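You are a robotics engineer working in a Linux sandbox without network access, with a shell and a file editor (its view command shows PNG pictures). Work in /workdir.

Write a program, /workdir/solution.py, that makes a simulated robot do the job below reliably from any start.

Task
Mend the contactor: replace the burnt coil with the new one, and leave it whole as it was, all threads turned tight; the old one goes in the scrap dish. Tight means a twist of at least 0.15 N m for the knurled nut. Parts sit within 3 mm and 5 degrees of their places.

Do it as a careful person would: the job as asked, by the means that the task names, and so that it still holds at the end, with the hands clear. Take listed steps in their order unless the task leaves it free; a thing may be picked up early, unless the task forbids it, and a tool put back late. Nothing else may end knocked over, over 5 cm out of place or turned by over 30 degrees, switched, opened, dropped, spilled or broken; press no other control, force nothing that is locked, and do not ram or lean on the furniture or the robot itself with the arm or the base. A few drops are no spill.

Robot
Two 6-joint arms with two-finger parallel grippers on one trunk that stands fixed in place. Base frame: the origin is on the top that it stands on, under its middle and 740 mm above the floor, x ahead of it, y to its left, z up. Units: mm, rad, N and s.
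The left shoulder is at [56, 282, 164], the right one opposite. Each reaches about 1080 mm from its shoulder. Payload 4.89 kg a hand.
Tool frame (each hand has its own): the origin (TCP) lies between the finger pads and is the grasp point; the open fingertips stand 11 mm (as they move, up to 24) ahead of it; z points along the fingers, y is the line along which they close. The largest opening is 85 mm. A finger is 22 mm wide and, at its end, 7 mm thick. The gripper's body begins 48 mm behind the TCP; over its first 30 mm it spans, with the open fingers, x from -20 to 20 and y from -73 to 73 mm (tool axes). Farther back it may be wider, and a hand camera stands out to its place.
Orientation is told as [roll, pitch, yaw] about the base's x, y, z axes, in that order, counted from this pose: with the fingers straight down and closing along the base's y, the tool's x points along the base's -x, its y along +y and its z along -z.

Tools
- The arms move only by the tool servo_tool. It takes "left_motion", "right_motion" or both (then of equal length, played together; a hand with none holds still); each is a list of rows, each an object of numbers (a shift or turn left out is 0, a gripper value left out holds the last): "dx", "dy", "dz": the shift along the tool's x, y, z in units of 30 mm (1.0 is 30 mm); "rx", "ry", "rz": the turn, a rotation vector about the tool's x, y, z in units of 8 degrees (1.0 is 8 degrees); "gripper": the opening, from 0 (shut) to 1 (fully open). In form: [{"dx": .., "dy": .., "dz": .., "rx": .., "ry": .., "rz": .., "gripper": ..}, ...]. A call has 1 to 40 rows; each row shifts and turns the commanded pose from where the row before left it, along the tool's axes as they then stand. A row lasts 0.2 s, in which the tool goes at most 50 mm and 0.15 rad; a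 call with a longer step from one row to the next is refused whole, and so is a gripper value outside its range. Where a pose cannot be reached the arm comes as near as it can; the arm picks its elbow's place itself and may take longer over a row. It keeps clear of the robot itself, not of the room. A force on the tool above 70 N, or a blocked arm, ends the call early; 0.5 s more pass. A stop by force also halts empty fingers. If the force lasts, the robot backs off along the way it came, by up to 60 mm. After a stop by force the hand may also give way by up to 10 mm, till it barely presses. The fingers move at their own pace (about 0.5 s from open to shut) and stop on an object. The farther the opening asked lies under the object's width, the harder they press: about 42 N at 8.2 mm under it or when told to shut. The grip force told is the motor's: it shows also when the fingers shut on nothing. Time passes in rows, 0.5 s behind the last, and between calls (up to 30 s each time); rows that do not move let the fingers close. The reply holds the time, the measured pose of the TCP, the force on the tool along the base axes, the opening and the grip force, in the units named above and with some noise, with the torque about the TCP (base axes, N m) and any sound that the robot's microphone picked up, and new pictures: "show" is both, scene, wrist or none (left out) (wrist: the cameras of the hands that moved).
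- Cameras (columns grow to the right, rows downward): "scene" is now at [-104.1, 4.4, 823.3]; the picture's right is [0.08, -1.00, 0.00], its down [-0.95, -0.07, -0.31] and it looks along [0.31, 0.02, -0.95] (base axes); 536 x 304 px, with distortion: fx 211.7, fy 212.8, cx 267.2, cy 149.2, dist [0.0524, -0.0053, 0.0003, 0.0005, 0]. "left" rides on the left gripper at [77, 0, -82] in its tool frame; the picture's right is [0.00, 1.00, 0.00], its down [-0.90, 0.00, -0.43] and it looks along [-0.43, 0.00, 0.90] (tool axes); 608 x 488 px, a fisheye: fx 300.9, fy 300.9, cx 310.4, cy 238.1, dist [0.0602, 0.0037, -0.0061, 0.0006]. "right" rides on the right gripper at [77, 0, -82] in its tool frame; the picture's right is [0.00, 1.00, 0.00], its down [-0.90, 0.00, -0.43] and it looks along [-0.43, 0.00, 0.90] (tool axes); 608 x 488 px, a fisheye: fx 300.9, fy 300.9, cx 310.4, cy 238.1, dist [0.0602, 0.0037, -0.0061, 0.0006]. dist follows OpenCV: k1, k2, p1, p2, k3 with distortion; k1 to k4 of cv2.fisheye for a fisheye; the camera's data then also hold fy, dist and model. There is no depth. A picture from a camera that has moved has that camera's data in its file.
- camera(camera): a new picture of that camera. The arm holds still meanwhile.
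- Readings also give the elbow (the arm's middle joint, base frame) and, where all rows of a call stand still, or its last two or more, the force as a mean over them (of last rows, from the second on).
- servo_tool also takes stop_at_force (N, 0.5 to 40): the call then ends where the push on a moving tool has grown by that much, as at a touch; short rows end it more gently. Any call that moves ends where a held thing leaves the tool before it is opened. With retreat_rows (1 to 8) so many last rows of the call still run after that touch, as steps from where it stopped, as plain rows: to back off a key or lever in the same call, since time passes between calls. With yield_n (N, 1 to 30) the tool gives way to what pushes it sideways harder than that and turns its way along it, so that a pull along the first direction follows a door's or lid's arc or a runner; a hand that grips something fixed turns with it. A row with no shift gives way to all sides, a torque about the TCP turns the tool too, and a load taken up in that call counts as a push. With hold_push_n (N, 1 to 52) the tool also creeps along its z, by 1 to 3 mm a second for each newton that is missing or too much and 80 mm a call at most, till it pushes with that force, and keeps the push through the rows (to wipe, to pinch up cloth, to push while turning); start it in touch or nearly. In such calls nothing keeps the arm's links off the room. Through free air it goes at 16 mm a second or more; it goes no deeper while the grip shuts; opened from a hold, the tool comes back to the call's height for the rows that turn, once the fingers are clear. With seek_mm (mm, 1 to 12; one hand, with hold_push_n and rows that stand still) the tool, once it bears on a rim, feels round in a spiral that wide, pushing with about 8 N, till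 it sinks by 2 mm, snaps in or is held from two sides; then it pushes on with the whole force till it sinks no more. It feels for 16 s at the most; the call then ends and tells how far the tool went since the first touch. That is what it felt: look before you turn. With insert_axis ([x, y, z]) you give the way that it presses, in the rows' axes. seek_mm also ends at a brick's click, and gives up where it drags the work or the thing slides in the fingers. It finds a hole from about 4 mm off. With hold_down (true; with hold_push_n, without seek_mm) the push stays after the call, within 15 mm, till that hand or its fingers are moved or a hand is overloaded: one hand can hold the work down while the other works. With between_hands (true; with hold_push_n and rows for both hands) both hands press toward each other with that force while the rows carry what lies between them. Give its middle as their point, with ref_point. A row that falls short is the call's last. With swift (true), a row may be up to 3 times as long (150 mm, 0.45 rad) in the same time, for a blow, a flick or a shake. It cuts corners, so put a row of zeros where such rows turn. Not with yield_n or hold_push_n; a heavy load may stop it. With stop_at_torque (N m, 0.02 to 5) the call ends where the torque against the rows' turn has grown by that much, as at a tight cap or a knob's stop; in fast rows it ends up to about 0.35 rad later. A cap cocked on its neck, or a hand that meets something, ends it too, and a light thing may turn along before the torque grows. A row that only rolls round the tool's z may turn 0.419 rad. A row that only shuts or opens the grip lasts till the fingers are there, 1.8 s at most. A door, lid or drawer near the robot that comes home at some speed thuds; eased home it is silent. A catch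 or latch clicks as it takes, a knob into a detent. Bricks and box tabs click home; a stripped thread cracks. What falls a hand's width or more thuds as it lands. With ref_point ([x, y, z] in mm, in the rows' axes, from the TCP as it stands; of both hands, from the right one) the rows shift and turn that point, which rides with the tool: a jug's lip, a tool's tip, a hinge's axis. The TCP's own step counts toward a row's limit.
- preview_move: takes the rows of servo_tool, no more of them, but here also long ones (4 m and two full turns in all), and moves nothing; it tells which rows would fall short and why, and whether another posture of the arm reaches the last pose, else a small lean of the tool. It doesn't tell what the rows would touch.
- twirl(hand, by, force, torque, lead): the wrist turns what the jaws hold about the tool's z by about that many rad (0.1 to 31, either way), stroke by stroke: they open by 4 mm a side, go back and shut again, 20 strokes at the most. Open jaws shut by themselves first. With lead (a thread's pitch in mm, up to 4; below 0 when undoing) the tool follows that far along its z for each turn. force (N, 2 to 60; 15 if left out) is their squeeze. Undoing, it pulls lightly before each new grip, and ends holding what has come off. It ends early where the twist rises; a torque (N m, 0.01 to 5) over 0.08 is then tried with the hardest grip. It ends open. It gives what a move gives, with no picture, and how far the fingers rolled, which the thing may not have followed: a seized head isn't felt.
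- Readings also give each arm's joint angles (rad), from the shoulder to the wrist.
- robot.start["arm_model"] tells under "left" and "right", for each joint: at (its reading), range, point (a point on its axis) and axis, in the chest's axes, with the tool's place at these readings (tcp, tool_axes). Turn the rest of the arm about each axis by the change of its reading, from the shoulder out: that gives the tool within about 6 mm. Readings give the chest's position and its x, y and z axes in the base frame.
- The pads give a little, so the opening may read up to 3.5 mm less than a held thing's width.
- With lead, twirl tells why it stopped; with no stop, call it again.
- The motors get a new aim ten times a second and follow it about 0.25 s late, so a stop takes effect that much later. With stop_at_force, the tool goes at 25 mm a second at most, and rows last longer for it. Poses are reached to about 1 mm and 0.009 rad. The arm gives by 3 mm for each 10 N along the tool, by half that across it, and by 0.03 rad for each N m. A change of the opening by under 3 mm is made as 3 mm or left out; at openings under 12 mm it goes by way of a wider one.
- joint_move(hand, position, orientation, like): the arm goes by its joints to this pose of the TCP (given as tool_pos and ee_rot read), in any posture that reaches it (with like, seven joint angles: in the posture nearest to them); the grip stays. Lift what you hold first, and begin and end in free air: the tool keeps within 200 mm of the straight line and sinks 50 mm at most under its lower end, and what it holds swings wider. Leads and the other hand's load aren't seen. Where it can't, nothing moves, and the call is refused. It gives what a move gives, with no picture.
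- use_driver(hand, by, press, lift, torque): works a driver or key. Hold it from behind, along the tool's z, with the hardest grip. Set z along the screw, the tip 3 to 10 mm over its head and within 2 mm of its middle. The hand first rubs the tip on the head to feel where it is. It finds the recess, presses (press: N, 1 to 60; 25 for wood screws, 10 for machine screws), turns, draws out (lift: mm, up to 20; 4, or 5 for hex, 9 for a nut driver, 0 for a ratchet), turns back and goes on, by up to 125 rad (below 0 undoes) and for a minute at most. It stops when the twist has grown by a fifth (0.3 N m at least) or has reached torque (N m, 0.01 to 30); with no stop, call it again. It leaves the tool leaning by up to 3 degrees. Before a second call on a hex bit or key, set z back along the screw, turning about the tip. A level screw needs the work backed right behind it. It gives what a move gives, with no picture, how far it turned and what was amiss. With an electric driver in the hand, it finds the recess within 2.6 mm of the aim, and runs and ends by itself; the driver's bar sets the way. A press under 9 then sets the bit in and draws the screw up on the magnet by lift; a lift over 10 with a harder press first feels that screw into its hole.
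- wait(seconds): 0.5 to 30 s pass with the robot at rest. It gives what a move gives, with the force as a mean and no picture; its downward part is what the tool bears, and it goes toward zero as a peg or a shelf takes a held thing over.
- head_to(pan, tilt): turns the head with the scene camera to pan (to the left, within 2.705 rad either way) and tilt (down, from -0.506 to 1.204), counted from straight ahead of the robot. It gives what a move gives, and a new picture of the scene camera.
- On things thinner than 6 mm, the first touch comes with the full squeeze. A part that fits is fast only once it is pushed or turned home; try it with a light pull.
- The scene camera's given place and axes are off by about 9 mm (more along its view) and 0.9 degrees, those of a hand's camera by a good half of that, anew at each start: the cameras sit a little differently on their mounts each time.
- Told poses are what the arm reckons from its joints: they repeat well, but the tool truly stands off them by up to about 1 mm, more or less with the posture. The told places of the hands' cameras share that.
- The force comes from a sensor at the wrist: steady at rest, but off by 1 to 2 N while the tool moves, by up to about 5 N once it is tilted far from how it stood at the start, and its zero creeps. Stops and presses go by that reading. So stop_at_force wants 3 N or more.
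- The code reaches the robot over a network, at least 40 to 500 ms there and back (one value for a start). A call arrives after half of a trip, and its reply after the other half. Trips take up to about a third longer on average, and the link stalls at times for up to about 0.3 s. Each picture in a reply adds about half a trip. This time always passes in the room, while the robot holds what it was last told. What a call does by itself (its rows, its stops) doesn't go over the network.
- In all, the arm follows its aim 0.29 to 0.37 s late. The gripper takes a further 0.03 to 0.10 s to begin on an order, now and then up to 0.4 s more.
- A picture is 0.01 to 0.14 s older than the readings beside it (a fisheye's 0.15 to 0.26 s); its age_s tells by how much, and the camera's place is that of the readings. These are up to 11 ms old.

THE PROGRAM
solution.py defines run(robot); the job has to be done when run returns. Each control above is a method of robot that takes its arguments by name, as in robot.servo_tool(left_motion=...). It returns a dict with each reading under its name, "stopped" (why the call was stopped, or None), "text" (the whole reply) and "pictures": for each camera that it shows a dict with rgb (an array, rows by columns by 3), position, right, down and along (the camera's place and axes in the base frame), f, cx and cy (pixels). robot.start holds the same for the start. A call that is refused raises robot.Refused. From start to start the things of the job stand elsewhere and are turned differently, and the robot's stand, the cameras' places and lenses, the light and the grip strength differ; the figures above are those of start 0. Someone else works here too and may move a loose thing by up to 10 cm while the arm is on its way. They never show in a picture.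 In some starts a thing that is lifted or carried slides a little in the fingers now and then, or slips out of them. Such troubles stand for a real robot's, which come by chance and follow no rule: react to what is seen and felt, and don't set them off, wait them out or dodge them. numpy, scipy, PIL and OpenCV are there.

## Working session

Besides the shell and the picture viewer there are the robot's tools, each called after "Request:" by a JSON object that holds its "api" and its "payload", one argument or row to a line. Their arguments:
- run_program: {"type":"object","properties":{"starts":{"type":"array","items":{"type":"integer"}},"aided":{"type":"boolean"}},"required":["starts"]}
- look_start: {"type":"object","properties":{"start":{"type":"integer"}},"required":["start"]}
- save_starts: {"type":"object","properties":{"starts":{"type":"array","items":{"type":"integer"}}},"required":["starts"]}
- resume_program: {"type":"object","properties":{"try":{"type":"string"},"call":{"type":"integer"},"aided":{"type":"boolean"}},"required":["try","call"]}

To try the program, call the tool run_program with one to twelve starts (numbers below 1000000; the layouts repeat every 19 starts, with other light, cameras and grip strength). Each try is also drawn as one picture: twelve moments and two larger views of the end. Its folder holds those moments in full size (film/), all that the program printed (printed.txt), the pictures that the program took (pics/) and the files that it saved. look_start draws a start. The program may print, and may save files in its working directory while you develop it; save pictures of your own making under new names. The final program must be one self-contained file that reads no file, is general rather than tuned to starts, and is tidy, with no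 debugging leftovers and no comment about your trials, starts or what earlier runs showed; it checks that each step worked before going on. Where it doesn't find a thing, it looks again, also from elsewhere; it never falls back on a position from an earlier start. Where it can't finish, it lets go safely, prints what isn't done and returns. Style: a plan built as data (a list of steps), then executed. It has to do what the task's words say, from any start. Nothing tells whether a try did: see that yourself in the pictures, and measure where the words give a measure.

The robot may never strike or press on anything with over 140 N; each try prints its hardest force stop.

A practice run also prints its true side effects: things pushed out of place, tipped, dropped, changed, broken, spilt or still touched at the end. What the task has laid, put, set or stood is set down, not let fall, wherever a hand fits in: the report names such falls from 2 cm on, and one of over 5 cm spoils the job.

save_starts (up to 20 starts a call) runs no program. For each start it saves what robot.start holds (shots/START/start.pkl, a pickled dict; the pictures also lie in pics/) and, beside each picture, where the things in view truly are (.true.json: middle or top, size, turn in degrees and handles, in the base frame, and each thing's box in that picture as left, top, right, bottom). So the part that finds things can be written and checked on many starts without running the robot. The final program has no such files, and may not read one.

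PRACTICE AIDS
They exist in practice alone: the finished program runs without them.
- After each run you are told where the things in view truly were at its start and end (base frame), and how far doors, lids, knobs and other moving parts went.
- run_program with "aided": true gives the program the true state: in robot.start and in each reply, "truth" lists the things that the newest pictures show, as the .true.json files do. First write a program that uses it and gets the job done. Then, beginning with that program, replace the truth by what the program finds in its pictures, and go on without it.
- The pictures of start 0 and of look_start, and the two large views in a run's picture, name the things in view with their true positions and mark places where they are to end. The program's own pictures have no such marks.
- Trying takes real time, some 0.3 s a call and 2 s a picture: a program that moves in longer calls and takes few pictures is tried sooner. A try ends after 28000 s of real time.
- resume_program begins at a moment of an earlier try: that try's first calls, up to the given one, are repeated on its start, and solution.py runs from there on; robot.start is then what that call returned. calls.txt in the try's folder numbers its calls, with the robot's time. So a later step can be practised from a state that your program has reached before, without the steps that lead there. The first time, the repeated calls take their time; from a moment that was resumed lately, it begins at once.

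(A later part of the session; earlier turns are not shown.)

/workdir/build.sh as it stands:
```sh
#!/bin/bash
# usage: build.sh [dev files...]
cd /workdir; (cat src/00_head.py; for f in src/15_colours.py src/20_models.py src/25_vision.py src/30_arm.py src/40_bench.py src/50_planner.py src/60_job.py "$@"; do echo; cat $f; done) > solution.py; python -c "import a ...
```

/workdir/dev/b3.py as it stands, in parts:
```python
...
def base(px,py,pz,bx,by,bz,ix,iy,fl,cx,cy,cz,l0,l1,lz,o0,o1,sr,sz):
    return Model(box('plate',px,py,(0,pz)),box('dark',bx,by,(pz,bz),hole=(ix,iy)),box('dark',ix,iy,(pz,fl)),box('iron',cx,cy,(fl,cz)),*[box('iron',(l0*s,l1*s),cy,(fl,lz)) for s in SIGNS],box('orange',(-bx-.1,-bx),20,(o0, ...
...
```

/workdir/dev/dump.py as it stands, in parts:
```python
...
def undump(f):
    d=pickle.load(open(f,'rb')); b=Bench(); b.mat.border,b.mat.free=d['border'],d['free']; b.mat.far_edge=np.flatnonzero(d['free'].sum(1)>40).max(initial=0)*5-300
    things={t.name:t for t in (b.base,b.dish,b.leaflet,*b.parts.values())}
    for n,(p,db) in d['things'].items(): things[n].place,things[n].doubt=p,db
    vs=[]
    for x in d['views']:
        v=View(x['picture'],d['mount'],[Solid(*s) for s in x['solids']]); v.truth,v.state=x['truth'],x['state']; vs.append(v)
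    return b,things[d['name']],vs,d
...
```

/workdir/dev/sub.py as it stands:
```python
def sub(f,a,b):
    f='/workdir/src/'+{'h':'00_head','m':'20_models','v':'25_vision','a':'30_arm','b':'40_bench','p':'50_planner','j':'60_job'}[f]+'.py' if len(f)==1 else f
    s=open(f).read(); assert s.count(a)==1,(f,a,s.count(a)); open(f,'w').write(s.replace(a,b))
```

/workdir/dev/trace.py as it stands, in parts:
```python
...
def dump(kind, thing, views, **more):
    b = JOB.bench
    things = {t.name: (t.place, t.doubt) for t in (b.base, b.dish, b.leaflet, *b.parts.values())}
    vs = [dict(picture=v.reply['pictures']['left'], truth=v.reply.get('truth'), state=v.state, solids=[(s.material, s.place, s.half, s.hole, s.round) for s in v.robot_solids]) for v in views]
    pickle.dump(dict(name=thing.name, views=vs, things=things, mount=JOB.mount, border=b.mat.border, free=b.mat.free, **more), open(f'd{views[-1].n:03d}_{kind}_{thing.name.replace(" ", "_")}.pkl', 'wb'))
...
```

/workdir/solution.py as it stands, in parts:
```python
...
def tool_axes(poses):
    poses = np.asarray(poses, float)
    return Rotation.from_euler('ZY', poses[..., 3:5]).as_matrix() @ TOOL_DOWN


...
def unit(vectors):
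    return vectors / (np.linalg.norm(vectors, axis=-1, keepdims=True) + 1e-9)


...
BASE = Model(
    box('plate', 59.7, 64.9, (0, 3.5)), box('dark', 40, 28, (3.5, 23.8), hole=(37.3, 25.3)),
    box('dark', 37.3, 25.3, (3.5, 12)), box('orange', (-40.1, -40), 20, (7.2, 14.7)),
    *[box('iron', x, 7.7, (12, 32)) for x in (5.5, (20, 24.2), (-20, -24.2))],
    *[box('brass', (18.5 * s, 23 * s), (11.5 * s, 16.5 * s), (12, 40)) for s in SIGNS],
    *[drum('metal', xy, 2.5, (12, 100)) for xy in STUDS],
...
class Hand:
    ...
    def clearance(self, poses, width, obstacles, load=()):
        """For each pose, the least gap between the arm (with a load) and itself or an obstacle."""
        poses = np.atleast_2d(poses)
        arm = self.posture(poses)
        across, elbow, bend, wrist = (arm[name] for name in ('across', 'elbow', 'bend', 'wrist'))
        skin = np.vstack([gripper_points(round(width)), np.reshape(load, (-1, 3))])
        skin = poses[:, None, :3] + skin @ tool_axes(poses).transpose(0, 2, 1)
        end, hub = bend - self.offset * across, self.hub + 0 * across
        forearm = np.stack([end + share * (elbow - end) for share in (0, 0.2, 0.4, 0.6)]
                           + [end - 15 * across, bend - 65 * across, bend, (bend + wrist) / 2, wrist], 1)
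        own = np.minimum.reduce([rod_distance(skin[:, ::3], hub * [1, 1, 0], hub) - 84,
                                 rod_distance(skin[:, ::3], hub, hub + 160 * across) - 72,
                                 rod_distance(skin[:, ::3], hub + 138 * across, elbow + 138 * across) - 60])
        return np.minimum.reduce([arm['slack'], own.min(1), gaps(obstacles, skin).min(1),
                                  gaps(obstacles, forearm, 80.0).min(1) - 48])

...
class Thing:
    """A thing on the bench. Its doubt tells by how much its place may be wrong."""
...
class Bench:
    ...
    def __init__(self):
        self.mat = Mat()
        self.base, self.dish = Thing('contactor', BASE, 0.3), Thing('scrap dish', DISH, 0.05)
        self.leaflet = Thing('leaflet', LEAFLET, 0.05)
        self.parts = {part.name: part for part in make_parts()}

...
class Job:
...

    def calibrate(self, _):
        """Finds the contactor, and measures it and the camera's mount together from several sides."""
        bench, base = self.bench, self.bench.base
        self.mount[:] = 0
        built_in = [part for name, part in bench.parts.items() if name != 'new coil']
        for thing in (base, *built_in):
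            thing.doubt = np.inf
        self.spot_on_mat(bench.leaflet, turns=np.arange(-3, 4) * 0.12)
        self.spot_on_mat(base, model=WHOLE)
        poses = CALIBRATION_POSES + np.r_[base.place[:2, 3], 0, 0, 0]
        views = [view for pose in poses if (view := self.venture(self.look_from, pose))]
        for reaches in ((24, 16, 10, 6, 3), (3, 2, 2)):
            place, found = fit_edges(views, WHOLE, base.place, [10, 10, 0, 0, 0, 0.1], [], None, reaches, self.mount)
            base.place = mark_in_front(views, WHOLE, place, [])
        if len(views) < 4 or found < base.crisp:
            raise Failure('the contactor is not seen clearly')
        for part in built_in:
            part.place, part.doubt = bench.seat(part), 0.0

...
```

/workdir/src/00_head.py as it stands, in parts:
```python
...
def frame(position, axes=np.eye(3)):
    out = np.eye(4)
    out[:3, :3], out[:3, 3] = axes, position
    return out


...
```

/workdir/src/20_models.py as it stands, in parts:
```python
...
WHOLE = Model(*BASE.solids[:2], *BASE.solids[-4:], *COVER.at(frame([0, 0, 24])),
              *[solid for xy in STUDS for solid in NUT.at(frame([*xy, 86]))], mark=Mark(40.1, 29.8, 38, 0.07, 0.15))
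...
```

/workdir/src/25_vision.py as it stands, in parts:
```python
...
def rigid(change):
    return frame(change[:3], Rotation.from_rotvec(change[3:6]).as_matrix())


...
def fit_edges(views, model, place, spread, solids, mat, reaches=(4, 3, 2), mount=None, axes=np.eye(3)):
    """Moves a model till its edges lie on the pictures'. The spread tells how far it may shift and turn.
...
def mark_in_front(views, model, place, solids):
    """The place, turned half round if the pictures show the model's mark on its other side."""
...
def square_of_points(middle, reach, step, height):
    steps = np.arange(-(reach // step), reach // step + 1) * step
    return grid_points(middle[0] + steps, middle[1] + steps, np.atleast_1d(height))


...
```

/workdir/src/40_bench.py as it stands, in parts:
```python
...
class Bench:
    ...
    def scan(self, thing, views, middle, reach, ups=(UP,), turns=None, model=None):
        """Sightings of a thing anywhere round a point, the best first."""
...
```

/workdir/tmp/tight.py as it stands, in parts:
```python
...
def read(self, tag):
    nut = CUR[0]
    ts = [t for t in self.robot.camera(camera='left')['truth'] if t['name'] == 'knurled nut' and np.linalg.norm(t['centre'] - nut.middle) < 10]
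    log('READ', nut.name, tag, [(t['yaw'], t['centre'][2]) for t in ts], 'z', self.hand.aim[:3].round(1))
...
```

```bash
cd /workdir && grep -h "calib" runs/046_start*/log.txt runs/047_start*/log.txt | grep -v "do " | cut -c1-200 | head -40; ls runs/046_start200
```

```text
  42.0   calib P([253.2  40.7   0. ] yaw 180 tilt 0) -> P([259.5  40.6   0. ] yaw 180 tilt 0) 0.604245613408256 [ -1.36   1.3   -0.89 -13.8    2.1    5.4 ]
  42.0   calib P([259.5  40.6   0. ] yaw -0 tilt 0) -> P([259.5  40.6   0. ] yaw -0 tilt 0) 0.6150095605847419 [ -1.35   1.36  -0.89 -13.5    2.1    5.4 ]
  51.4   calib P([254.2  95.4   0. ] yaw 180 tilt 0) -> P([260.8  90.1   0. ] yaw 180 tilt 0) 0.6564352864788173 [-2.76  5.15  1.81 -1.7  -7.2   1.1 ]
  51.4   calib P([260.8  90.1   0. ] yaw -0 tilt 0) -> P([260.8  90.1   0. ] yaw -0 tilt 0) 0.6737775055110523 [-2.76  5.15  1.82 -1.7  -7.2   1.2 ]
  41.9   calib P([306.4  85.5   0. ] yaw -0 tilt 0) -> P([310.   89.6   0. ] yaw -0 tilt 0) 0.6989292929041877 [ 5.59  0.31 -2.56 -5.9  -4.5   4.3 ]
  41.9   calib P([310.   89.6   0. ] yaw -0 tilt 0) -> P([310.   89.6   0. ] yaw -0 tilt 0) 0.7015435128494013 [ 5.57  0.35 -2.56 -5.7  -4.4   4.3 ]
  49.3   calib P([256.3  88.2   0. ] yaw -0 tilt 0) -> P([260.2  89.8   0. ] yaw -0 tilt 0) 0.7461315276217247 [  3.56  -1.41   2.88 -11.4   -2.2   -5.2 ]
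  49.3   calib P([260.2  89.8   0. ] yaw -0 tilt 0) -> P([260.2  89.8   0. ] yaw -0 tilt 0) 0.7488884597433788 [  3.54  -1.4    2.89 -11.3   -2.2   -5.4 ]
  40.6   calib P([304.4 131.7   0. ] yaw -1 tilt 0) -> P([309.2 140.5   0. ] yaw 0 tilt 0) 0.7020838340145152 [10.41  2.34  3.45 -6.6  -3.5  -9.4 ]
  40.6   calib P([309.2 140.5   0. ] yaw 0 tilt 0) -> P([309.2 140.5   0. ] yaw 0 tilt 0) 0.7043211662871492 [10.41  2.34  3.45 -6.6  -3.5  -9.4 ]
  46.7   calib P([160.9  93.    0. ] yaw -0 tilt 0) -> P([159.5  88.9   0. ] yaw -0 tilt 0) 0.6504948309420316 [-3.23 -1.68 -4.26 -1.8  -6.4   5.5 ]
  46.7   calib P([159.5  88.9   0. ] yaw -0 tilt 0) -> P([159.5  88.9   0. ] yaw -0 tilt 0) 0.6521925089017143 [-3.25 -1.65 -4.24 -1.7  -6.3   5.4 ]
  43.7   calib P([316.8 141.4   0. ] yaw 180 tilt 0) -> P([310.8 140.1   0. ] yaw 180 tilt 0) 0.6085756616539574 [ 0.46 -2.05  3.12 10.1  -2.5  -0.  ]
  43.7   calib P([310.8 140.1   0. ] yaw -0 tilt 0) -> P([310.8 140.1   0. ] yaw -0 tilt 0) 0.6290498774700386 [ 0.44 -2.02  3.12 10.2  -2.4  -0.2 ]
  49.3   calib P([257.8  89.1   0. ] yaw -180 tilt 0) -> P([260.1  90.9   0. ] yaw 180 tilt 0) 0.6076886234989726 [-1.11  3.16 -6.56 -0.5   6.1   0.9 ]
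  49.3   calib P([260.1  90.9   0. ] yaw -0 tilt 0) -> P([260.1  90.8   0. ] yaw -0 tilt 0) 0.6223946165540036 [-1.12  3.15 -6.6  -0.6   6.    0.8 ]
  42.4   calib P([202.7 144.1   0. ] yaw -0 tilt 0) -> P([209.7 139.5   0. ] yaw -0 tilt 0) 0.6434181694625701 [ -3.94   0.64   5.01 -12.2   -0.1    3.3 ]
  42.4   calib P([209.7 139.5   0. ] yaw -0 tilt 0) -> P([209.7 139.5   0. ] yaw -0 tilt 0) 0.6462439377681353 [ -3.95   0.68   5.02 -12.    -0.1    3.2 ]
  40.2   calib P([158.   40.8   0. ] yaw 0 tilt 0) -> P([159.8  40.6   0. ] yaw -0 tilt 0) 0.7027082094179555 [-0.67  0.95  0.01 -2.7  -2.2   6.1 ]
  40.2   calib P([159.8  40.6   0. ] yaw -0 tilt 0) -> P([159.8  40.6   0. ] yaw -0 tilt 0) 0.7048863698244096 [-0.66  0.96  0.02 -2.6  -2.2   6.2 ]
  39.0   calib P([261.6  -6.7   0. ] yaw 180 tilt 0) -> P([260.   -9.9   0. ] yaw 180 tilt 0) 0.6811431630497449 [ 2.21  0.38 -5.09  2.   -9.7  -1.1 ]
  39.0   calib P([260.   -9.9   0. ] yaw -0 tilt 0) -> P([260.1  -9.9   0. ] yaw -0 tilt 0) 0.7037735118366705 [ 2.19  0.34 -5.08  1.8  -9.6  -0.9 ]
  40.3   calib P([161.4  39.4   0. ] yaw -0 tilt 0) -> P([160.1  39.9   0. ] yaw -0 tilt 0) 0.6517399576670416 [ 1.61 -2.1  -2.22 -3.   -2.4  -0.5 ]
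  40.3   calib P([160.1  39.9   0. ] yaw -0 tilt 0) -> P([160.1  39.9   0. ] yaw -0 tilt 0) 0.653312072940138 [ 1.6  -2.09 -2.21 -3.   -2.4  -0.4 ]
  46.2   calib P([256.4  84.4   0. ] yaw 180 tilt 0) -> P([260.5  89.6   0. ] yaw 180 tilt 0) 0.6784384174586149 [2.27 4.56 0.27 0.4  6.   3.7 ]
  46.2   calib P([260.5  89.6   0. ] yaw -0 tilt 0) -> P([260.5  89.6   0. ] yaw -0 tilt 0) 0.6973700268164189 [2.25 4.56 0.3  0.5  6.1  3.7 ]
  44.6   calib P([257.2 -16.1   0. ] yaw 180 tilt 0) -> P([259.6  -9.1   0. ] yaw -180 tilt 0) 0.6915732072142369 [ 1.16  1.5   0.86 -1.9  14.8  -1.2 ]
  44.6   calib P([259.6  -9.1   0. ] yaw 0 tilt 0) -> P([259.6  -9.1   0. ] yaw 0 tilt 0) 0.7100902669207928 [ 1.15  1.52  0.86 -1.8  14.9  -1.3 ]
  43.0   calib P([310.6  37.6   0. ] yaw 180 tilt 0) -> P([309.4  40.2   0. ] yaw 180 tilt 0) 0.7066830806950479 [ 2.63  1.77  2.37  7.5  -0.8   4.6 ]
  43.0   calib P([309.4  40.2   0. ] yaw -0 tilt 0) -> P([309.4  40.1   0. ] yaw -0 tilt 0) 0.7289839357924989 [ 2.61  1.8   2.37  7.7  -0.7   4.4 ]
  46.5   calib P([253.4  90.4   0. ] yaw 179 tilt 0) -> P([259.6  90.2   0. ] yaw 180 tilt 0) 0.7269516476874888 [ 0.52  4.09 -2.19 -4.6  -2.1  -0.8 ]
  46.5   calib P([259.6  90.2   0. ] yaw -0 tilt 0) -> P([259.6  90.2   0. ] yaw -0 tilt 0) 0.7462816223680584 [ 0.52  4.1  -2.17 -4.6  -2.1  -0.8 ]
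  48.1   calib P([204.1  36.8   0. ] yaw 180 tilt 0) -> P([210.8  39.7   0. ] yaw 180 tilt 0) 0.6319421783405906 [ 2.88  5.14 -0.94 -4.2   0.6  -1.2 ]
  48.1   calib P([210.8  39.7   0. ] yaw -0 tilt 0) -> P([210.9  39.7   0. ] yaw -0 tilt 0) 0.649543983289933 [ 2.89  5.08 -0.92 -4.6   0.5  -1.2 ]
  40.6   calib P([309.7  82.1   0. ] yaw -0 tilt 0) -> P([309.4  90.9   0. ] yaw -0 tilt 0) 0.7333029231972448 [ 4.58 -0.17  1.22  0.1   9.3  -1.9 ]
  40.6   calib P([309.4  90.9   0. ] yaw -0 tilt 0) -> P([309.4  90.9   0. ] yaw -0 tilt 0) 0.735554553515844 [ 4.57 -0.2   1.21  0.    9.4  -1.9 ]
  44.6   calib P([210.2  33.3   0. ] yaw -180 tilt 0) -> P([209.4  39.2   0. ] yaw 180 tilt 0) 0.7215478920818943 [ 6.2   0.82 -2.02  3.9  -1.3   1.9 ]
  44.6   calib P([209.4  39.2   0. ] yaw -0 tilt 0) -> P([209.4  39.2   0. ] yaw -0 tilt 0) 0.743629795564079 [ 6.2   0.81 -2.02  3.9  -1.4   2.1 ]
calls.txt
d009_calib_contactor.pkl
film
film.png
log.txt
pics
printed.txt
solution.py
```

```bash
cd /workdir && cat > tmp/c.py <<'E'
exec(open('/workdir/dev/dump.py').read())
import glob,time,sys
half=int(sys.argv[1]); rng=np.random.default_rng(half)
files=sorted(glob.glob('runs/04[067]_start*/d*calib*'))[half::2]
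for f in files:
    b,th,vs,d=undump(f); mount=d['mount']; good=mount.copy()
    if '113' in f: over,cal=None,vs[-7:]
    else: over,cal=vs[:2],vs[2:]
    def fit(place,sched):
        mount[:]=0
        for reaches in sched:
            place,found=fit_edges(cal,WHOLE,place,[10,10,0,0,0,0.1],[],None,reaches,mount); place=mark_in_front(cal,WHOLE,place,[])
        return found,place,mount.copy()
    OLD=((24,16,10,6,3),(3,2,2)); NEW=((24,16,10,6,3),(24,16,10,6,3),(3,2,2))
    if over is None:
        _,truth,good=fit(frame([210,140,0]),NEW)
    else: truth=b.base.place
    true=[v.told@rigid(good) for v in vs]
    for k in range(3):
        m=rng.normal(size=6)*[3.3,3.3,3.3,.007,.007,.007]*1.8
        for v,t in zip(vs,true): v.told=t@np.linalg.inv(rigid(m))
        mount[:]=0
        for t in (b.base,*b.parts.values()): t.doubt=np.inf
        if over:
            s=b.scan(b.base,over,np.array([250,0]),350,model=WHOLE)[0]; guess=s.place; note=f'c{s.colours:.2f} e{s.edges:.2f}'
        else: guess=frame([193.9,143.2,0]); note=''
        t0=time.time()
        old=fit(guess,OLD); new=[fit(frame([x,y,0])@guess,NEW) for x,y in ((0,0),(12,0),(-12,0),(0,12),(0,-12))]
        err=lambda r: np.linalg.norm((r[1]-truth)[:2,3])
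        print(f[5:17],'guess',(guess-truth)[:2,3].round(),note,'m',(m*[1,1,1,1e3,1e3,1e3]).round(),f'old {old[0]:.2f} {err(old):.1f} | new',*[f'{r[0]:.2f}/{err(r):.1f}' for r in new],f'{time.time()-t0:.0f}s',flush=True)
E
(OMP_NUM_THREADS=1 python3 tmp/c.py 0 > tmp/o1 2>&1 &  OMP_NUM_THREADS=1 python3 tmp/c.py 1 > tmp/o2 2>&1; wait); cat tmp/o1 tmp/o2
```

```text
040_start113 guess [-17.   3.]  m [ 1. -1.  4.  1. -7.  5.] old 0.72 0.0 | new 0.72/0.0 0.72/0.0 0.22/31.1 0.72/0.0 0.72/0.0 13s
040_start113 guess [-17.   3.]  m [  8.   6.  -4. -16.  -8.   1.] old 0.72 0.0 | new 0.72/0.0 0.72/0.0 0.21/30.1 0.43/1.6 0.72/0.0 13s
040_start113 guess [-17.   3.]  m [-14.  -1.  -7.  -9.  -7.  -4.] old 0.15 11.6 | new 0.72/0.0 0.72/0.0 0.21/30.7 0.72/0.0 0.14/18.6 13s
046_start201 guess [1. 0.] c1.20 e0.60 m [ 2.  6. -1. 17. -8.  4.] old 0.67 0.0 | new 0.67/0.0 0.67/0.0 0.67/0.0 0.67/0.0 0.67/0.0 13s
046_start201 guess [-5. -3.] c1.21 e0.52 m [  5.   1.  -4. -12.  -6.   3.] old 0.67 0.0 | new 0.67/0.0 0.67/0.0 0.67/0.0 0.67/0.0 0.67/0.0 13s
046_start201 guess [4. 4.] c1.21 e0.66 m [-6. -1. -1.  7.  3.  4.] old 0.67 0.0 | new 0.67/0.0 0.67/0.0 0.67/0.0 0.67/0.0 0.67/0.0 13s
046_start203 guess [ 8. 11.] c1.18 e0.43 m [ -4.  -1.   5.  19. -16.  19.] old 0.75 0.0 | new 0.75/0.0 0.75/0.0 0.75/0.0 0.75/0.0 0.75/0.0 14s
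046_start203 guess [ -9. -17.] c1.18 e0.52 m [ 8.  5.  2. -4. 18. 25.] old 0.46 6.7 | new 0.75/0.0 0.75/0.0 0.48/4.8 0.75/0.0 0.40/22.3 13s
046_start203 guess [-15. -11.] c1.20 e0.67 m [ 11.   8.   2. -15.  -0.   8.] old 0.44 10.9 | new 0.75/0.0 0.75/0.0 0.46/6.6 0.75/0.0 0.40/22.4 13s
046_start205 guess [ 0. 15.] c1.23 e0.55 m [ -8.   2.   3.   9. -15.  -8.] old 0.65 0.0 | new 0.65/0.0 0.65/0.0 0.65/0.0 0.65/0.0 0.65/0.0 13s
046_start205 guess [2. 4.] c1.28 e0.42 m [-3. -7. 10. -6.  4. -3.] old 0.65 0.0 | new 0.65/0.0 0.65/0.0 0.65/0.0 0.65/0.0 0.65/0.0 13s
046_start205 guess [-21. -10.] c1.30 e0.48 m [  9.   8.   4. -28.   1.   9.] old 0.33 22.1 | new 0.33/22.0 0.65/0.0 0.32/22.7 0.65/0.0 0.35/24.4 13s
046_start207 guess [-7. -2.] c1.17 e0.36 m [  6.  -4.  11. -17.  -8.  12.] old 0.62 0.0 | new 0.62/0.0 0.62/0.0 0.62/0.0 0.62/0.0 0.62/0.0 14s
046_start207 guess [-15.   2.] c1.17 e0.48 m [  0.  12.   1.  -8.  -5. -14.] old 0.35 13.5 | new 0.41/7.1 0.62/0.0 0.35/15.2 0.62/0.0 0.62/0.0 13s
046_start207 guess [ 3. 11.] c1.17 e0.41 m [ -8.   4.   3.  16. -10.  21.] old 0.62 0.0 | new 0.62/0.0 0.62/0.0 0.62/0.0 0.62/0.0 0.62/0.0 13s
046_start209 guess [-12.  -2.] c1.23 e0.58 m [-2.  9. -3. -9.  3. 13.] old 0.70 0.0 | new 0.71/0.0 0.71/0.0 0.42/7.1 0.71/0.0 0.71/0.0 14s
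046_start209 guess [-1. -6.] c1.20 e0.50 m [  1.  -3.  -8. -18.   6.  12.] old 0.71 0.0 | new 0.71/0.0 0.71/0.0 0.71/0.0 0.71/0.0 0.71/0.0 13s
046_start209 guess [-2.  2.] c1.25 e0.50 m [ -1.  -6.   5. -16.  -9.   8.] old 0.71 0.0 | new 0.71/0.0 0.71/0.0 0.71/0.0 0.71/0.0 0.71/0.0 13s
046_start211 guess [-1. 14.] c1.22 e0.59 m [-13.   2.  -3.   1.  -1.   3.] old 0.65 0.0 | new 0.65/0.0 0.65/0.0 0.65/0.0 0.65/0.0 0.65/0.0 14s
046_start211 guess [  5. -12.] c1.23 e0.41 m [ 4. -5.  8.  9. 11. 15.] old 0.65 0.0 | new 0.65/0.0 0.65/0.0 0.65/0.0 0.65/0.0 0.65/0.0 13s
046_start211 guess [-13.  -3.] c1.22 e0.56 m [  5.   5.   0. -18.  -2. -10.] old 0.65 0.0 | new 0.65/0.0 0.65/0.0 0.38/7.6 0.65/0.0 0.65/0.0 13s
047_start213 guess [-6. 15.] c1.19 e0.56 m [ -8.   2.  -3. -13. -13.   3.] old 0.71 0.0 | new 0.71/0.0 0.71/0.0 0.46/6.8 0.45/9.2 0.71/0.0 14s
047_start213 guess [ -1. -10.] c1.19 e0.57 m [ 2.  8. -0. 13. 18. 14.] old 0.71 0.0 | new 0.71/0.0 0.71/0.0 0.71/0.0 0.71/0.0 0.71/0.0 13s
047_start213 guess [-5. 12.] c1.21 e0.70 m [-14.   7.   2.   5.   5.   5.] old 0.71 0.0 | new 0.71/0.0 0.71/0.0 0.71/0.0 0.42/18.1 0.71/0.0 13s
047_start215 guess [3. 2.] c1.11 e0.46 m [  2.  -2. -11.  -1. -10.  14.] old 0.75 0.0 | new 0.75/0.0 0.75/0.0 0.75/0.0 0.75/0.0 0.75/0.0 14s
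047_start215 guess [-4.  3.] c1.14 e0.51 m [ -2.   0.  -5.  -6.  -0. -19.] old 0.75 0.0 | new 0.75/0.0 0.75/0.0 0.75/0.0 0.75/0.0 0.75/0.0 13s
047_start215 guess [-11.  -4.] c1.15 e0.47 m [  2.  -1.  -7. -30.   6.  -4.] old 0.75 0.0 | new 0.75/0.0 0.75/0.0 0.75/0.0 0.75/0.0 0.75/0.0 13s
047_start217 guess [2. 4.] c1.16 e0.38 m [ -3.  -1.  11.  -1.   1. -19.] old 0.73 0.0 | new 0.73/0.0 0.74/0.0 0.74/0.0 0.74/0.0 0.73/0.0 14s
047_start217 guess [ -6. -15.] c1.23 e0.57 m [10.  5.  6.  1. 12.  5.] old 0.74 0.0 | new 0.74/0.0 0.74/0.0 0.74/0.0 0.74/0.0 0.41/20.2 13s
047_start217 guess [7. 7.] c1.14 e0.45 m [  4.  -1.  -9.  13. -24.  -3.] old 0.73 0.0 | new 0.74/0.0 0.73/0.0 0.73/0.0 0.73/0.0 0.74/0.0 13s
046_start200 guess [-11.  -7.] c1.29 e0.56 m [  2.   5.   2. -16.  11.   6.] old 0.61 0.0 | new 0.61/0.0 0.61/0.0 0.61/0.0 0.61/0.0 0.61/0.0 13s
046_start200 guess [-2.  2.] c1.29 e0.55 m [-3.  3.  2.  4.  0.  7.] old 0.61 0.0 | new 0.61/0.0 0.61/0.0 0.61/0.0 0.61/0.0 0.61/0.0 13s
046_start200 guess [5. 4.] c1.30 e0.53 m [-4. -1. -3.  8.  1. -4.] old 0.61 0.0 | new 0.61/0.0 0.61/0.0 0.61/0.0 0.61/0.0 0.61/0.0 13s
046_start202 guess [-1. -3.] c1.19 e0.58 m [-5. -2.  0. -3. 16. 13.] old 0.70 0.0 | new 0.70/0.0 0.70/0.0 0.70/0.0 0.70/0.0 0.70/0.0 13s
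046_start202 guess [ 8. 15.] c1.14 e0.65 m [-16. -11.  -1.  -5.   3.   3.] old 0.45 6.7 | new 0.70/0.0 0.44/9.5 0.70/0.0 0.39/22.6 0.70/0.0 13s
046_start202 guess [ 17. -17.] c1.18 e0.55 m [13. -7. -2. 26.  8.  8.] old 0.41 18.9 | new 0.41/18.9 0.41/18.9 0.70/0.0 0.70/0.0 0.39/25.5 13s
046_start204 guess [11. 11.] c1.14 e0.48 m [ -3. -10.   1.   1. -15.  -9.] old 0.70 0.0 | new 0.70/0.0 0.70/0.0 0.70/0.0 0.70/0.0 0.70/0.0 14s
046_start204 guess [6. 0.] c1.18 e0.65 m [-0. -6. -1.  1.  0. -6.] old 0.70 0.0 | new 0.70/0.0 0.70/0.0 0.70/0.0 0.70/0.0 0.70/0.0 13s
046_start204 guess [-10.  -7.] c1.21 e0.65 m [  4.   5.   2. -10.   9.  -6.] old 0.70 0.0 | new 0.70/0.0 0.70/0.0 0.70/0.0 0.70/0.0 0.43/10.4 13s
046_start206 guess [6. 1.] c1.10 e0.37 m [  5.  -6.   5.  -0. -16.  -4.] old 0.63 0.0 | new 0.63/0.0 0.63/0.0 0.63/0.0 0.63/0.0 0.63/0.0 13s
046_start206 guess [-7. -1.] c1.09 e0.40 m [  0.   2.  -6. -14.   3.  -6.] old 0.63 0.0 | new 0.63/0.0 0.63/0.0 0.63/0.0 0.63/0.0 0.63/0.0 13s
046_start206 guess [-2. -8.] c1.02 e0.32 m [  1.   5. -10.   3.  15.  -4.] old 0.63 0.0 | new 0.63/0.0 0.63/0.0 0.63/0.0 0.63/0.0 0.63/0.0 13s
046_start208 guess [3. 8.] c1.25 e0.45 m [ -5.   4.   2.  11.  -4. -19.] old 0.65 0.0 | new 0.65/0.0 0.65/0.0 0.65/0.0 0.65/0.0 0.65/0.0 14s
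046_start208 guess [ 3. 13.] c1.27 e0.36 m [ -1.  -3.   5.   2. -21. -15.] old 0.65 0.0 | new 0.65/0.0 0.65/0.0 0.65/0.0 0.43/4.9 0.65/0.0 13s
046_start208 guess [-3. -8.] c1.23 e0.51 m [ 5.  4. -4. -0.  6.  6.] old 0.65 0.0 | new 0.65/0.0 0.65/0.0 0.65/0.0 0.65/0.0 0.65/0.0 13s
046_start210 guess [-8. -9.] c1.15 e0.55 m [  5.   2.  -1.  -3.  13. -28.] old 0.70 0.0 | new 0.70/0.0 0.70/0.0 0.70/0.0 0.70/0.0 0.70/0.0 14s
046_start210 guess [4. 6.] c1.15 e0.44 m [-1.  0. -8.  4. -8. 11.] old 0.70 0.0 | new 0.70/0.0 0.70/0.0 0.70/0.0 0.70/0.0 0.70/0.0 13s
046_start210 guess [-3.  6.] c1.23 e0.49 m [ -1.   4.   7.   5. -11. -19.] old 0.70 0.0 | new 0.70/0.0 0.70/0.0 0.70/0.0 0.70/0.0 0.70/0.0 12s
047_start212 guess [  3. -10.] c1.17 e0.51 m [10. -1. -4.  2. -2. 11.] old 0.70 0.0 | new 0.70/0.0 0.70/0.0 0.70/0.0 0.70/0.0 0.70/0.0 13s
047_start212 guess [3. 5.] c1.16 e0.51 m [  0.   0.  -4.   6. -13.   8.] old 0.70 0.0 | new 0.70/0.0 0.70/0.0 0.70/0.0 0.70/0.0 0.70/0.0 12s
047_start212 guess [ 14. -25.] c1.06 e0.37 m [  9.  -9. -15.   8.  32. -13.] old 0.38 25.6 | new 0.38/25.6 0.38/25.6 0.41/18.9 0.42/12.4 0.37/26.8 13s
047_start214 guess [-6. 10.] c1.22 e0.45 m [-7.  3. -5. -6. -4.  7.] old 0.73 0.0 | new 0.73/0.0 0.73/0.0 0.73/0.0 0.73/0.0 0.73/0.0 14s
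047_start214 guess [-7.  4.] c1.19 e0.54 m [ -2.   2.  -1. -11.  -4. -12.] old 0.73 0.0 | new 0.73/0.0 0.73/0.0 0.73/0.0 0.73/0.0 0.73/0.0 13s
047_start214 guess [15.  0.] c1.24 e0.55 m [ 0. -7. -6. 18. -1. -1.] old 0.73 0.0 | new 0.73/0.0 0.73/0.0 0.73/0.0 0.73/0.0 0.73/0.0 13s
047_start216 guess [ 5. -3.] c1.18 e0.50 m [  3.  -2.  -1.   5.   4. -15.] old 0.65 0.0 | new 0.65/0.0 0.65/0.0 0.65/0.0 0.65/0.0 0.65/0.0 14s
047_start216 guess [-1. -5.] c1.16 e0.40 m [  5.  -4.  -6. -11.  -5.  21.] old 0.65 0.0 | new 0.65/0.0 0.65/0.0 0.65/0.0 0.65/0.0 0.65/0.0 13s
047_start216 guess [2. 1.] c1.06 e0.36 m [ -7.   1. -13.  -0.  11.  -3.] old 0.65 0.0 | new 0.65/0.0 0.65/0.0 0.65/0.0 0.65/0.0 0.65/0.0 13s
047_start218 guess [ 1. -8.] c1.31 e0.60 m [-4.  1.  4.  8. 25.  3.] old 0.74 0.0 | new 0.74/0.0 0.74/0.0 0.74/0.0 0.74/0.0 0.74/0.0 14s
047_start218 guess [1. 3.] c1.24 e0.74 m [-4. -1. -0.  1. -0.  2.] old 0.74 0.0 | new 0.74/0.0 0.74/0.0 0.74/0.0 0.74/0.0 0.74/0.0 13s
047_start218 guess [-11.   5.] c1.20 e0.54 m [-10.   5.  -3. -15.   8.  17.] old 0.74 0.0 | new 0.74/0.0 0.74/0.0 0.74/0.0 0.74/0.0 0.74/0.0 13s
```

```bash
cd /workdir && grep -n "def square_of_points" -A6 src/25_vision.py && cat > tmp/e.py <<'E'
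exec(open('dev/sub.py').read())
sub('j', """    def calibrate(self, _):
""", """    def fit_mount(self, views, place):
        \"\"\"Fits the contactor and the camera's mount from one guess; returns the share of edges found and both.\"\"\"
        self.mount[:] = 0
        for reaches in ((24, 16, 10, 6, 3), (24, 16, 10, 6, 3), (3, 2, 2)):
            place, found = fit_edges(views, WHOLE, place, [10, 10, 0, 0, 0, 0.1], [], None, reaches, self.mount)
            place = mark_in_front(views, WHOLE, place, [])
        return found, place, self.mount.copy()

    def calibrate(self, _):
""")
sub('j', """        for reaches in ((24, 16, 10, 6, 3), (3, 2, 2)):
            place, found = fit_edges(views, WHOLE, base.place, [10, 10, 0, 0, 0, 0.1], [], None, reaches, self.mount)
            base.place = mark_in_front(views, WHOLE, place, [])
""", """        fits = [self.fit_mount(views, frame(shift) @ base.place) for shift in square_of_points([0, 0], 15, 15, 0)]
        found, base.place, self.mount[:] = max(fits, key=lambda fit: fit[0])
""")
sub('b', "Thing('contactor', BASE, 0.3)", "Thing('contactor', BASE, 0.4)")
E
python3 tmp/e.py && ./build.sh && python3 -c "
exec(open('solution.py').read()); print(square_of_points([0,0],15,15,0))"; grep -n "base.crisp\|\.crisp" src/*
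```

```text
295:def square_of_points(middle, reach, step, height):
296-    steps = np.arange(-(reach // step), reach // step + 1) * step
297-    return grid_points(middle[0] + steps, middle[1] + steps, np.atleast_1d(height))
298-
299-
300-class Mat:
301-    """Where the green mat has been seen."""
2011 solution.py
[[-15. -15.   0.]
 [-15.   0.   0.]
 [-15.  15.   0.]
 [  0. -15.   0.]
 [  0.   0.   0.]
 [  0.  15.   0.]
 [ 15. -15.   0.]
 [ 15.   0.   0.]
 [ 15.  15.   0.]]
src/40_bench.py:136:                                          [max(thing.crisp * 1.8, 0.28), thing.crisp * ease], left=np.inf)
src/40_bench.py:229:        seen = best.colours > -0.3 and best.edges > part.crisp * (0.7 if best is still else 0.9)
src/60_job.py:380:        if len(views) < 4 or found < base.crisp:
```

```bash
cd /workdir && cat > tmp/e.py <<'E'
exec(open('dev/sub.py').read())
sub('a', """        skin = poses[:, None, :3] + skin @ tool_axes(poses).transpose(0, 2, 1)
        end, hub = bend - self.offset * across, self.hub + 0 * across
        forearm = np.stack([end + share * (elbow - end) for share in (0, 0.2, 0.4, 0.6)]
                           + [end - 15 * across, bend - 65 * across, bend, (bend + wrist) / 2, wrist], 1)
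""", """        skin = poses[:, None, :3] + skin @ tool_axes(poses).transpose(0, 2, 1)
        end, hub, cap = bend - self.offset * across, self.hub + 0 * across, wrist + 20 * unit(wrist - poses[:, :3])
        forearm = np.stack([end + share * (elbow - end) for share in np.linspace(0, 0.6, 7)]
                           + [end - 15 * across, bend - 65 * across, bend, (bend + wrist) / 2, wrist, cap], 1)
""")
E
python3 tmp/e.py && ./build.sh && awk 'length>120' solution.py | head; python3 -m pyflakes solution.py 2>/dev/null | head; cp solution.py old/solution_048.py
```

```text
2011 solution.py
```

Request:
{"api": "run_program", "payload": {
  "starts": [120,121,122,123,124,125,126,127,128,129]
}}

```text
start 120: the program ran to its end; ended at 1488 s after 676 calls; force stops 0; side effects: none; picture: runs/048_start120/film.png
truly, at the start (base frame, mm): new coil middle [133.0, 45.0, 14.0], turned -22.0 degrees; contactor cover middle [260.0, 90.0, 55.0], turned -90.0 degrees; knurled nut middle [229.0, 109.0, 95.0], turned -90.0 degrees; knurled nut middle [291.0, 71.0, 95.0], turned -90.0 degrees; con scrap top [287.0, -64.0, 4.0], turned -15.0 degrees; contactor leaflet middle [532.0, 45.0, 133.0], turned -98.0 degrees; scrap dish middle [287.0, -64.0, 14.0], turned -15.0 degrees
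truly, at the end (base frame, mm): contactor cover middle [260.0, 89.0, 55.0], turned -90.0 degrees; knurled nut middle [229.0, 109.0, 95.0], turned 159.0 degrees; knurled nut middle [291.0, 71.0, 95.0], turned -112.0 degrees; burnt coil middle [286.0, -64.0, 18.0], turned -60.0 degrees; con scrap top [287.0, -64.0, 4.0], turned -15.0 degrees; scrap dish middle [287.0, -64.0, 14.0], turned -15.0 degrees; contactor leaflet middle [532.0, 45.0, 133.0], turned -98.0 degrees
The contactor is mended.

start 121: the program ran to its end; ended at 1256 s after 559 calls; force stops 0; side effects: none; picture: runs/048_start121/film.png
truly, at the start (base frame, mm): new coil middle [87.0, -13.0, 14.0], turned 83.0 degrees; contactor cover middle [210.0, 40.0, 55.0], turned -90.0 degrees; knurled nut middle [179.0, 59.0, 95.0], turned -90.0 degrees; knurled nut middle [241.0, 21.0, 95.0], turned -90.0 degrees; con scrap top [257.0, -219.0, 4.0], turned -99.0 degrees; contactor leaflet middle [489.0, 83.0, 133.0], turned -96.0 degrees
truly, at the end (base frame, mm): contactor cover middle [210.0, 40.0, 55.0], turned -90.0 degrees; knurled nut middle [179.0, 59.0, 95.0], turned 111.0 degrees; knurled nut middle [241.0, 21.0, 95.0], turned -5.0 degrees; burnt coil middle [259.0, -217.0, 18.0], turned 120.0 degrees; con scrap top [258.0, -219.0, 4.0], turned -99.0 degrees; scrap dish middle [258.0, -219.0, 14.0], turned -99.0 degrees; contactor leaflet middle [489.0, 83.0, 133.0], turned -96.0 degrees
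The contactor is mended.

start 122: the program ran to its end; ended at 1209 s after 550 calls; force stops 0; side effects: none; picture: runs/048_start122/film.png
truly, at the start (base frame, mm): new coil middle [150.0, -71.0, 14.0], turned -57.0 degrees; contactor cover middle [310.0, 90.0, 55.0], turned -90.0 degrees; knurled nut middle [279.0, 109.0, 95.0], turned -90.0 degrees; knurled nut middle [341.0, 71.0, 95.0], turned -90.0 degrees; con scrap top [338.0, -129.0, 4.0], turned -152.0 degrees; contactor leaflet middle [569.0, 111.0, 133.0], turned -88.0 degrees; scrap dish middle [338.0, -129.0, 14.0], turned -152.0 degrees
truly, at the end (base frame, mm): contactor cover middle [310.0, 90.0, 55.0], turned -90.0 degrees; knurled nut middle [279.0, 109.0, 95.0], turned -153.0 degrees; knurled nut middle [341.0, 71.0, 95.0], turned 114.0 degrees; burnt coil middle [350.0, -129.0, 18.0], turned -89.0 degrees; con scrap top [338.0, -129.0, 4.0], turned -152.0 degrees; scrap dish middle [338.0, -129.0, 14.0], turned -152.0 degrees; contactor leaflet middle [569.0, 111.0, 133.0], turned -88.0 degrees
The contactor is mended.

start 123: the program ran to its end; ended at 1023 s after 441 calls; force stops 0; side effects: none; picture: runs/048_start123/film.png
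truly, at the start (base frame, mm): new coil middle [83.0, 65.0, 14.0], turned -10.0 degrees; contactor cover middle [210.0, 40.0, 55.0], turned -90.0 degrees; knurled nut middle [179.0, 59.0, 95.0], turned -90.0 degrees; knurled nut middle [241.0, 21.0, 95.0], turned -90.0 degrees; con scrap top [243.0, -193.0, 4.0], turned -76.0 degrees; contactor leaflet middle [480.0, 33.0, 133.0], turned -92.0 degrees
truly, at the end (base frame, mm): contactor cover middle [210.0, 40.0, 55.0], turned -90.0 degrees; knurled nut middle [179.0, 59.0, 95.0], turned -148.0 degrees; knurled nut middle [241.0, 21.0, 95.0], turned 180.0 degrees; burnt coil middle [243.0, -194.0, 18.0], turned -61.0 degrees; con scrap top [243.0, -193.0, 4.0], turned -76.0 degrees; scrap dish middle [243.0, -193.0, 14.0], turned -76.0 degrees; contactor leaflet middle [480.0, 33.0, 133.0], turned -92.0 degrees
The contactor is mended.

start 124: the program ran to its end; ended at 1121 s after 442 calls; force stops 0; side effects: none; picture: runs/048_start124/film.png
truly, at the start (base frame, mm): new coil middle [176.0, 99.0, 14.0], turned 176.0 degrees; contactor cover middle [260.0, 40.0, 55.0], turned -90.0 degrees; knurled nut middle [229.0, 59.0, 95.0], turned -90.0 degrees; knurled nut middle [291.0, 21.0, 95.0], turned -90.0 degrees; con scrap top [307.0, -140.0, 4.0], turned -94.0 degrees; contactor leaflet middle [535.0, 35.0, 133.0], turned -94.0 degrees; scrap dish middle [307.0, -140.0, 14.0], turned -94.0 degrees
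truly, at the end (base frame, mm): contactor cover middle [260.0, 39.0, 55.0], turned -90.0 degrees; knurled nut middle [229.0, 59.0, 95.0], turned -21.0 degrees; knurled nut middle [291.0, 21.0, 95.0], turned 113.0 degrees; burnt coil middle [307.0, -142.0, 18.0], turned -90.0 degrees; con scrap top [307.0, -140.0, 4.0], turned -94.0 degrees; scrap dish middle [307.0, -140.0, 14.0], turned -94.0 degrees; contactor leaflet middle [535.0, 35.0, 133.0], turned -94.0 degrees
The contactor is mended.

start 125: the program ran to its end; ended at 1144 s after 444 calls; force stops 0; side effects: none; picture: runs/048_start125/film.png
truly, at the start (base frame, mm): new coil middle [102.0, -66.0, 14.0], turned 42.0 degrees; contactor cover middle [260.0, 90.0, 55.0], turned -90.0 degrees; knurled nut middle [229.0, 109.0, 95.0], turned -90.0 degrees; knurled nut middle [291.0, 71.0, 95.0], turned -90.0 degrees; con scrap top [332.0, -58.0, 4.0], turned -77.0 degrees; contactor leaflet middle [537.0, 16.0, 133.0], turned -91.0 degrees; scrap dish middle [332.0, -58.0, 14.0], turned -77.0 degrees
truly, at the end (base frame, mm): contactor cover middle [260.0, 90.0, 55.0], turned -90.0 degrees; knurled nut middle [229.0, 109.0, 95.0], turned -13.0 degrees; knurled nut middle [291.0, 71.0, 95.0], turned 116.0 degrees; burnt coil middle [331.0, -58.0, 18.0], turned -90.0 degrees; con scrap top [332.0, -58.0, 4.0], turned -77.0 degrees; scrap dish middle [332.0, -58.0, 14.0], turned -77.0 degrees; contactor leaflet middle [537.0, 16.0, 133.0], turned -91.0 degrees
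The contactor is mended.

start 126: the program ran to its end; ended at 1071 s after 442 calls; force stops 0; side effects: none; picture: runs/048_start126/film.png
truly, at the start (base frame, mm): new coil middle [296.0, 229.0, 14.0], turned -154.0 degrees; contactor cover middle [310.0, 90.0, 55.0], turned -90.0 degrees; knurled nut middle [279.0, 109.0, 95.0], turned -90.0 degrees; knurled nut middle [341.0, 71.0, 95.0], turned -90.0 degrees; con scrap top [311.0, -116.0, 4.0], turned -111.0 degrees; contactor leaflet middle [573.0, 148.0, 133.0], turned -88.0 degrees; scrap dish middle [311.0, -116.0, 14.0], turned -111.0 degrees
truly, at the end (base frame, mm): contactor cover middle [310.0, 89.0, 55.0], turned -90.0 degrees; knurled nut middle [279.0, 109.0, 95.0], turned -10.0 degrees; knurled nut middle [341.0, 71.0, 95.0], turned -52.0 degrees; burnt coil middle [311.0, -116.0, 18.0], turned -90.0 degrees; con scrap top [311.0, -116.0, 4.0], turned -111.0 degrees; scrap dish middle [311.0, -116.0, 14.0], turned -111.0 degrees; contactor leaflet middle [573.0, 148.0, 133.0], turned -88.0 degrees
The contactor is mended.

start 127: the program ran to its end; ended at 1169 s after 457 calls; force stops 0; side effects: none; picture: runs/048_start127/film.png
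truly, at the start (base frame, mm): new coil middle [165.0, -71.0, 14.0], turned -59.0 degrees; contactor cover middle [260.0, 90.0, 55.0], turned -90.0 degrees; knurled nut middle [229.0, 109.0, 95.0], turned -90.0 degrees; knurled nut middle [291.0, 71.0, 95.0], turned -90.0 degrees; con scrap top [304.0, -123.0, 4.0], turned 15.0 degrees; contactor leaflet middle [547.0, 142.0, 133.0], turned -88.0 degrees; scrap dish middle [304.0, -123.0, 14.0], turned 15.0 degrees
truly, at the end (base frame, mm): contactor cover middle [260.0, 90.0, 55.0], turned -90.0 degrees; knurled nut middle [229.0, 109.0, 95.0], turned 119.0 degrees; knurled nut middle [291.0, 71.0, 95.0], turned 69.0 degrees; burnt coil middle [303.0, -122.0, 18.0], turned -121.0 degrees; con scrap top [304.0, -123.0, 4.0], turned 15.0 degrees; scrap dish middle [304.0, -123.0, 14.0], turned 15.0 degrees; contactor leaflet middle [547.0, 142.0, 133.0], turned -88.0 degrees
The contactor is mended.

start 128: the program ran to its end; ended at 1047 s after 450 calls; force stops 0; side effects: none; picture: runs/048_start128/film.png
truly, at the start (base frame, mm): new coil middle [130.0, 24.0, 14.0], turned 46.0 degrees; contactor cover middle [310.0, 140.0, 55.0], turned -90.0 degrees; knurled nut middle [279.0, 159.0, 95.0], turned -90.0 degrees; knurled nut middle [341.0, 121.0, 95.0], turned -90.0 degrees; con scrap top [371.0, -70.0, 4.0], turned -135.0 degrees; contactor leaflet middle [593.0, 164.0, 133.0], turned -86.0 degrees; scrap dish middle [371.0, -70.0, 14.0], turned -135.0 degrees
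truly, at the end (base frame, mm): contactor cover middle [310.0, 139.0, 55.0], turned -90.0 degrees; knurled nut middle [279.0, 159.0, 95.0], turned -109.0 degrees; knurled nut middle [341.0, 121.0, 95.0], turned 19.0 degrees; burnt coil middle [371.0, -70.0, 18.0], turned -90.0 degrees; con scrap top [371.0, -70.0, 4.0], turned -135.0 degrees; scrap dish middle [371.0, -70.0, 14.0], turned -135.0 degrees; contactor leaflet middle [593.0, 164.0, 133.0], turned -86.0 degrees
The contactor is mended.

start 129: the program ran to its end; ended at 1118 s after 499 calls; force stops 0; side effects: none; picture: runs/048_start129/film.png
truly, at the start (base frame, mm): new coil middle [4.0, 91.0, 14.0], turned 45.0 degrees; contactor cover middle [160.0, 90.0, 55.0], turned -90.0 degrees; knurled nut middle [129.0, 109.0, 95.0], turned -90.0 degrees; knurled nut middle [191.0, 71.0, 95.0], turned -90.0 degrees; con scrap top [169.0, -136.0, 4.0], turned 6.0 degrees; contactor leaflet middle [418.0, 76.0, 133.0], turned -90.0 degrees
truly, at the end (base frame, mm): contactor cover middle [160.0, 89.0, 55.0], turned -90.0 degrees; knurled nut middle [129.0, 109.0, 95.0], turned -36.0 degrees; knurled nut middle [191.0, 71.0, 95.0], turned -168.0 degrees; burnt coil middle [168.0, -135.0, 18.0], turned -120.0 degrees; con scrap top [169.0, -136.0, 4.0], turned 6.0 degrees; scrap dish middle [169.0, -136.0, 14.0], turned 6.0 degrees; contactor leaflet middle [418.0, 76.0, 133.0], turned -90.0 degrees
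The contactor is mended.
```

```bash
cd /workdir && python3 dev/sheet.py inner 048 120:260:90 121:210:40 122:310:90 123:210:40 124:260:40 125:260:90 126:310:90 127:260:90 128:310:140 129:160:90; for s in 120 121 122 123 124 125 126 127 128 129; do echo $s $(grep -ci "left the tool" runs/048_start$s/calls.txt) $(grep -ci "thud" runs/048_start$s/calls.txt); done; sed -n 100,106p runs/048_start120/calls.txt
```

```text
120 [(321, 156), (357, 103), (398, 99), (462, 85), (504, 114), (546, 122)]
121 [(27, 134), (41, 129), (274, 157), (304, 103), (367, 84), (527, 84), (562, 114), (625, 122)]
122 [(28, 134), (42, 129), (298, 156), (326, 89), (345, 81), (375, 107), (412, 84), (473, 84), (534, 114), (570, 122)]
123 [(27, 134), (40, 128), (274, 155), (302, 102), (332, 98), (389, 85), (426, 113), (460, 122)]
124 [(32, 134), (48, 129), (296, 156), (328, 88), (365, 99), (432, 84), (470, 113), (511, 122)]
125 [(37, 188), (300, 156), (335, 103), (370, 99), (440, 84), (478, 113), (519, 122)]
126 [(46, 128), (284, 156), (317, 103), (347, 84), (407, 85), (445, 114), (483, 123)]
127 [(32, 127), (45, 127), (302, 151), (337, 97), (370, 78), (446, 78), (485, 107), (526, 115)]
128 [(29, 133), (42, 128), (274, 170), (300, 89), (332, 84), (397, 85), (429, 115), (464, 122)]
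129 [(45, 129), (279, 156), (311, 103), (342, 85), (477, 84), (514, 114), (552, 123)]
120 0 0
121 0 0
122 0 0
123 0 0
124 0 0
125 0 0
126 0 0
127 0 0
128 0 0
129 0 0
100 277.8 s servo_tool
101 279.5 s servo_tool
102 281.1 s servo_tool
103 281.4 s camera
104 282.1 s preview_move
105 285.1 s servo_tool
106 285.4 s camera
```

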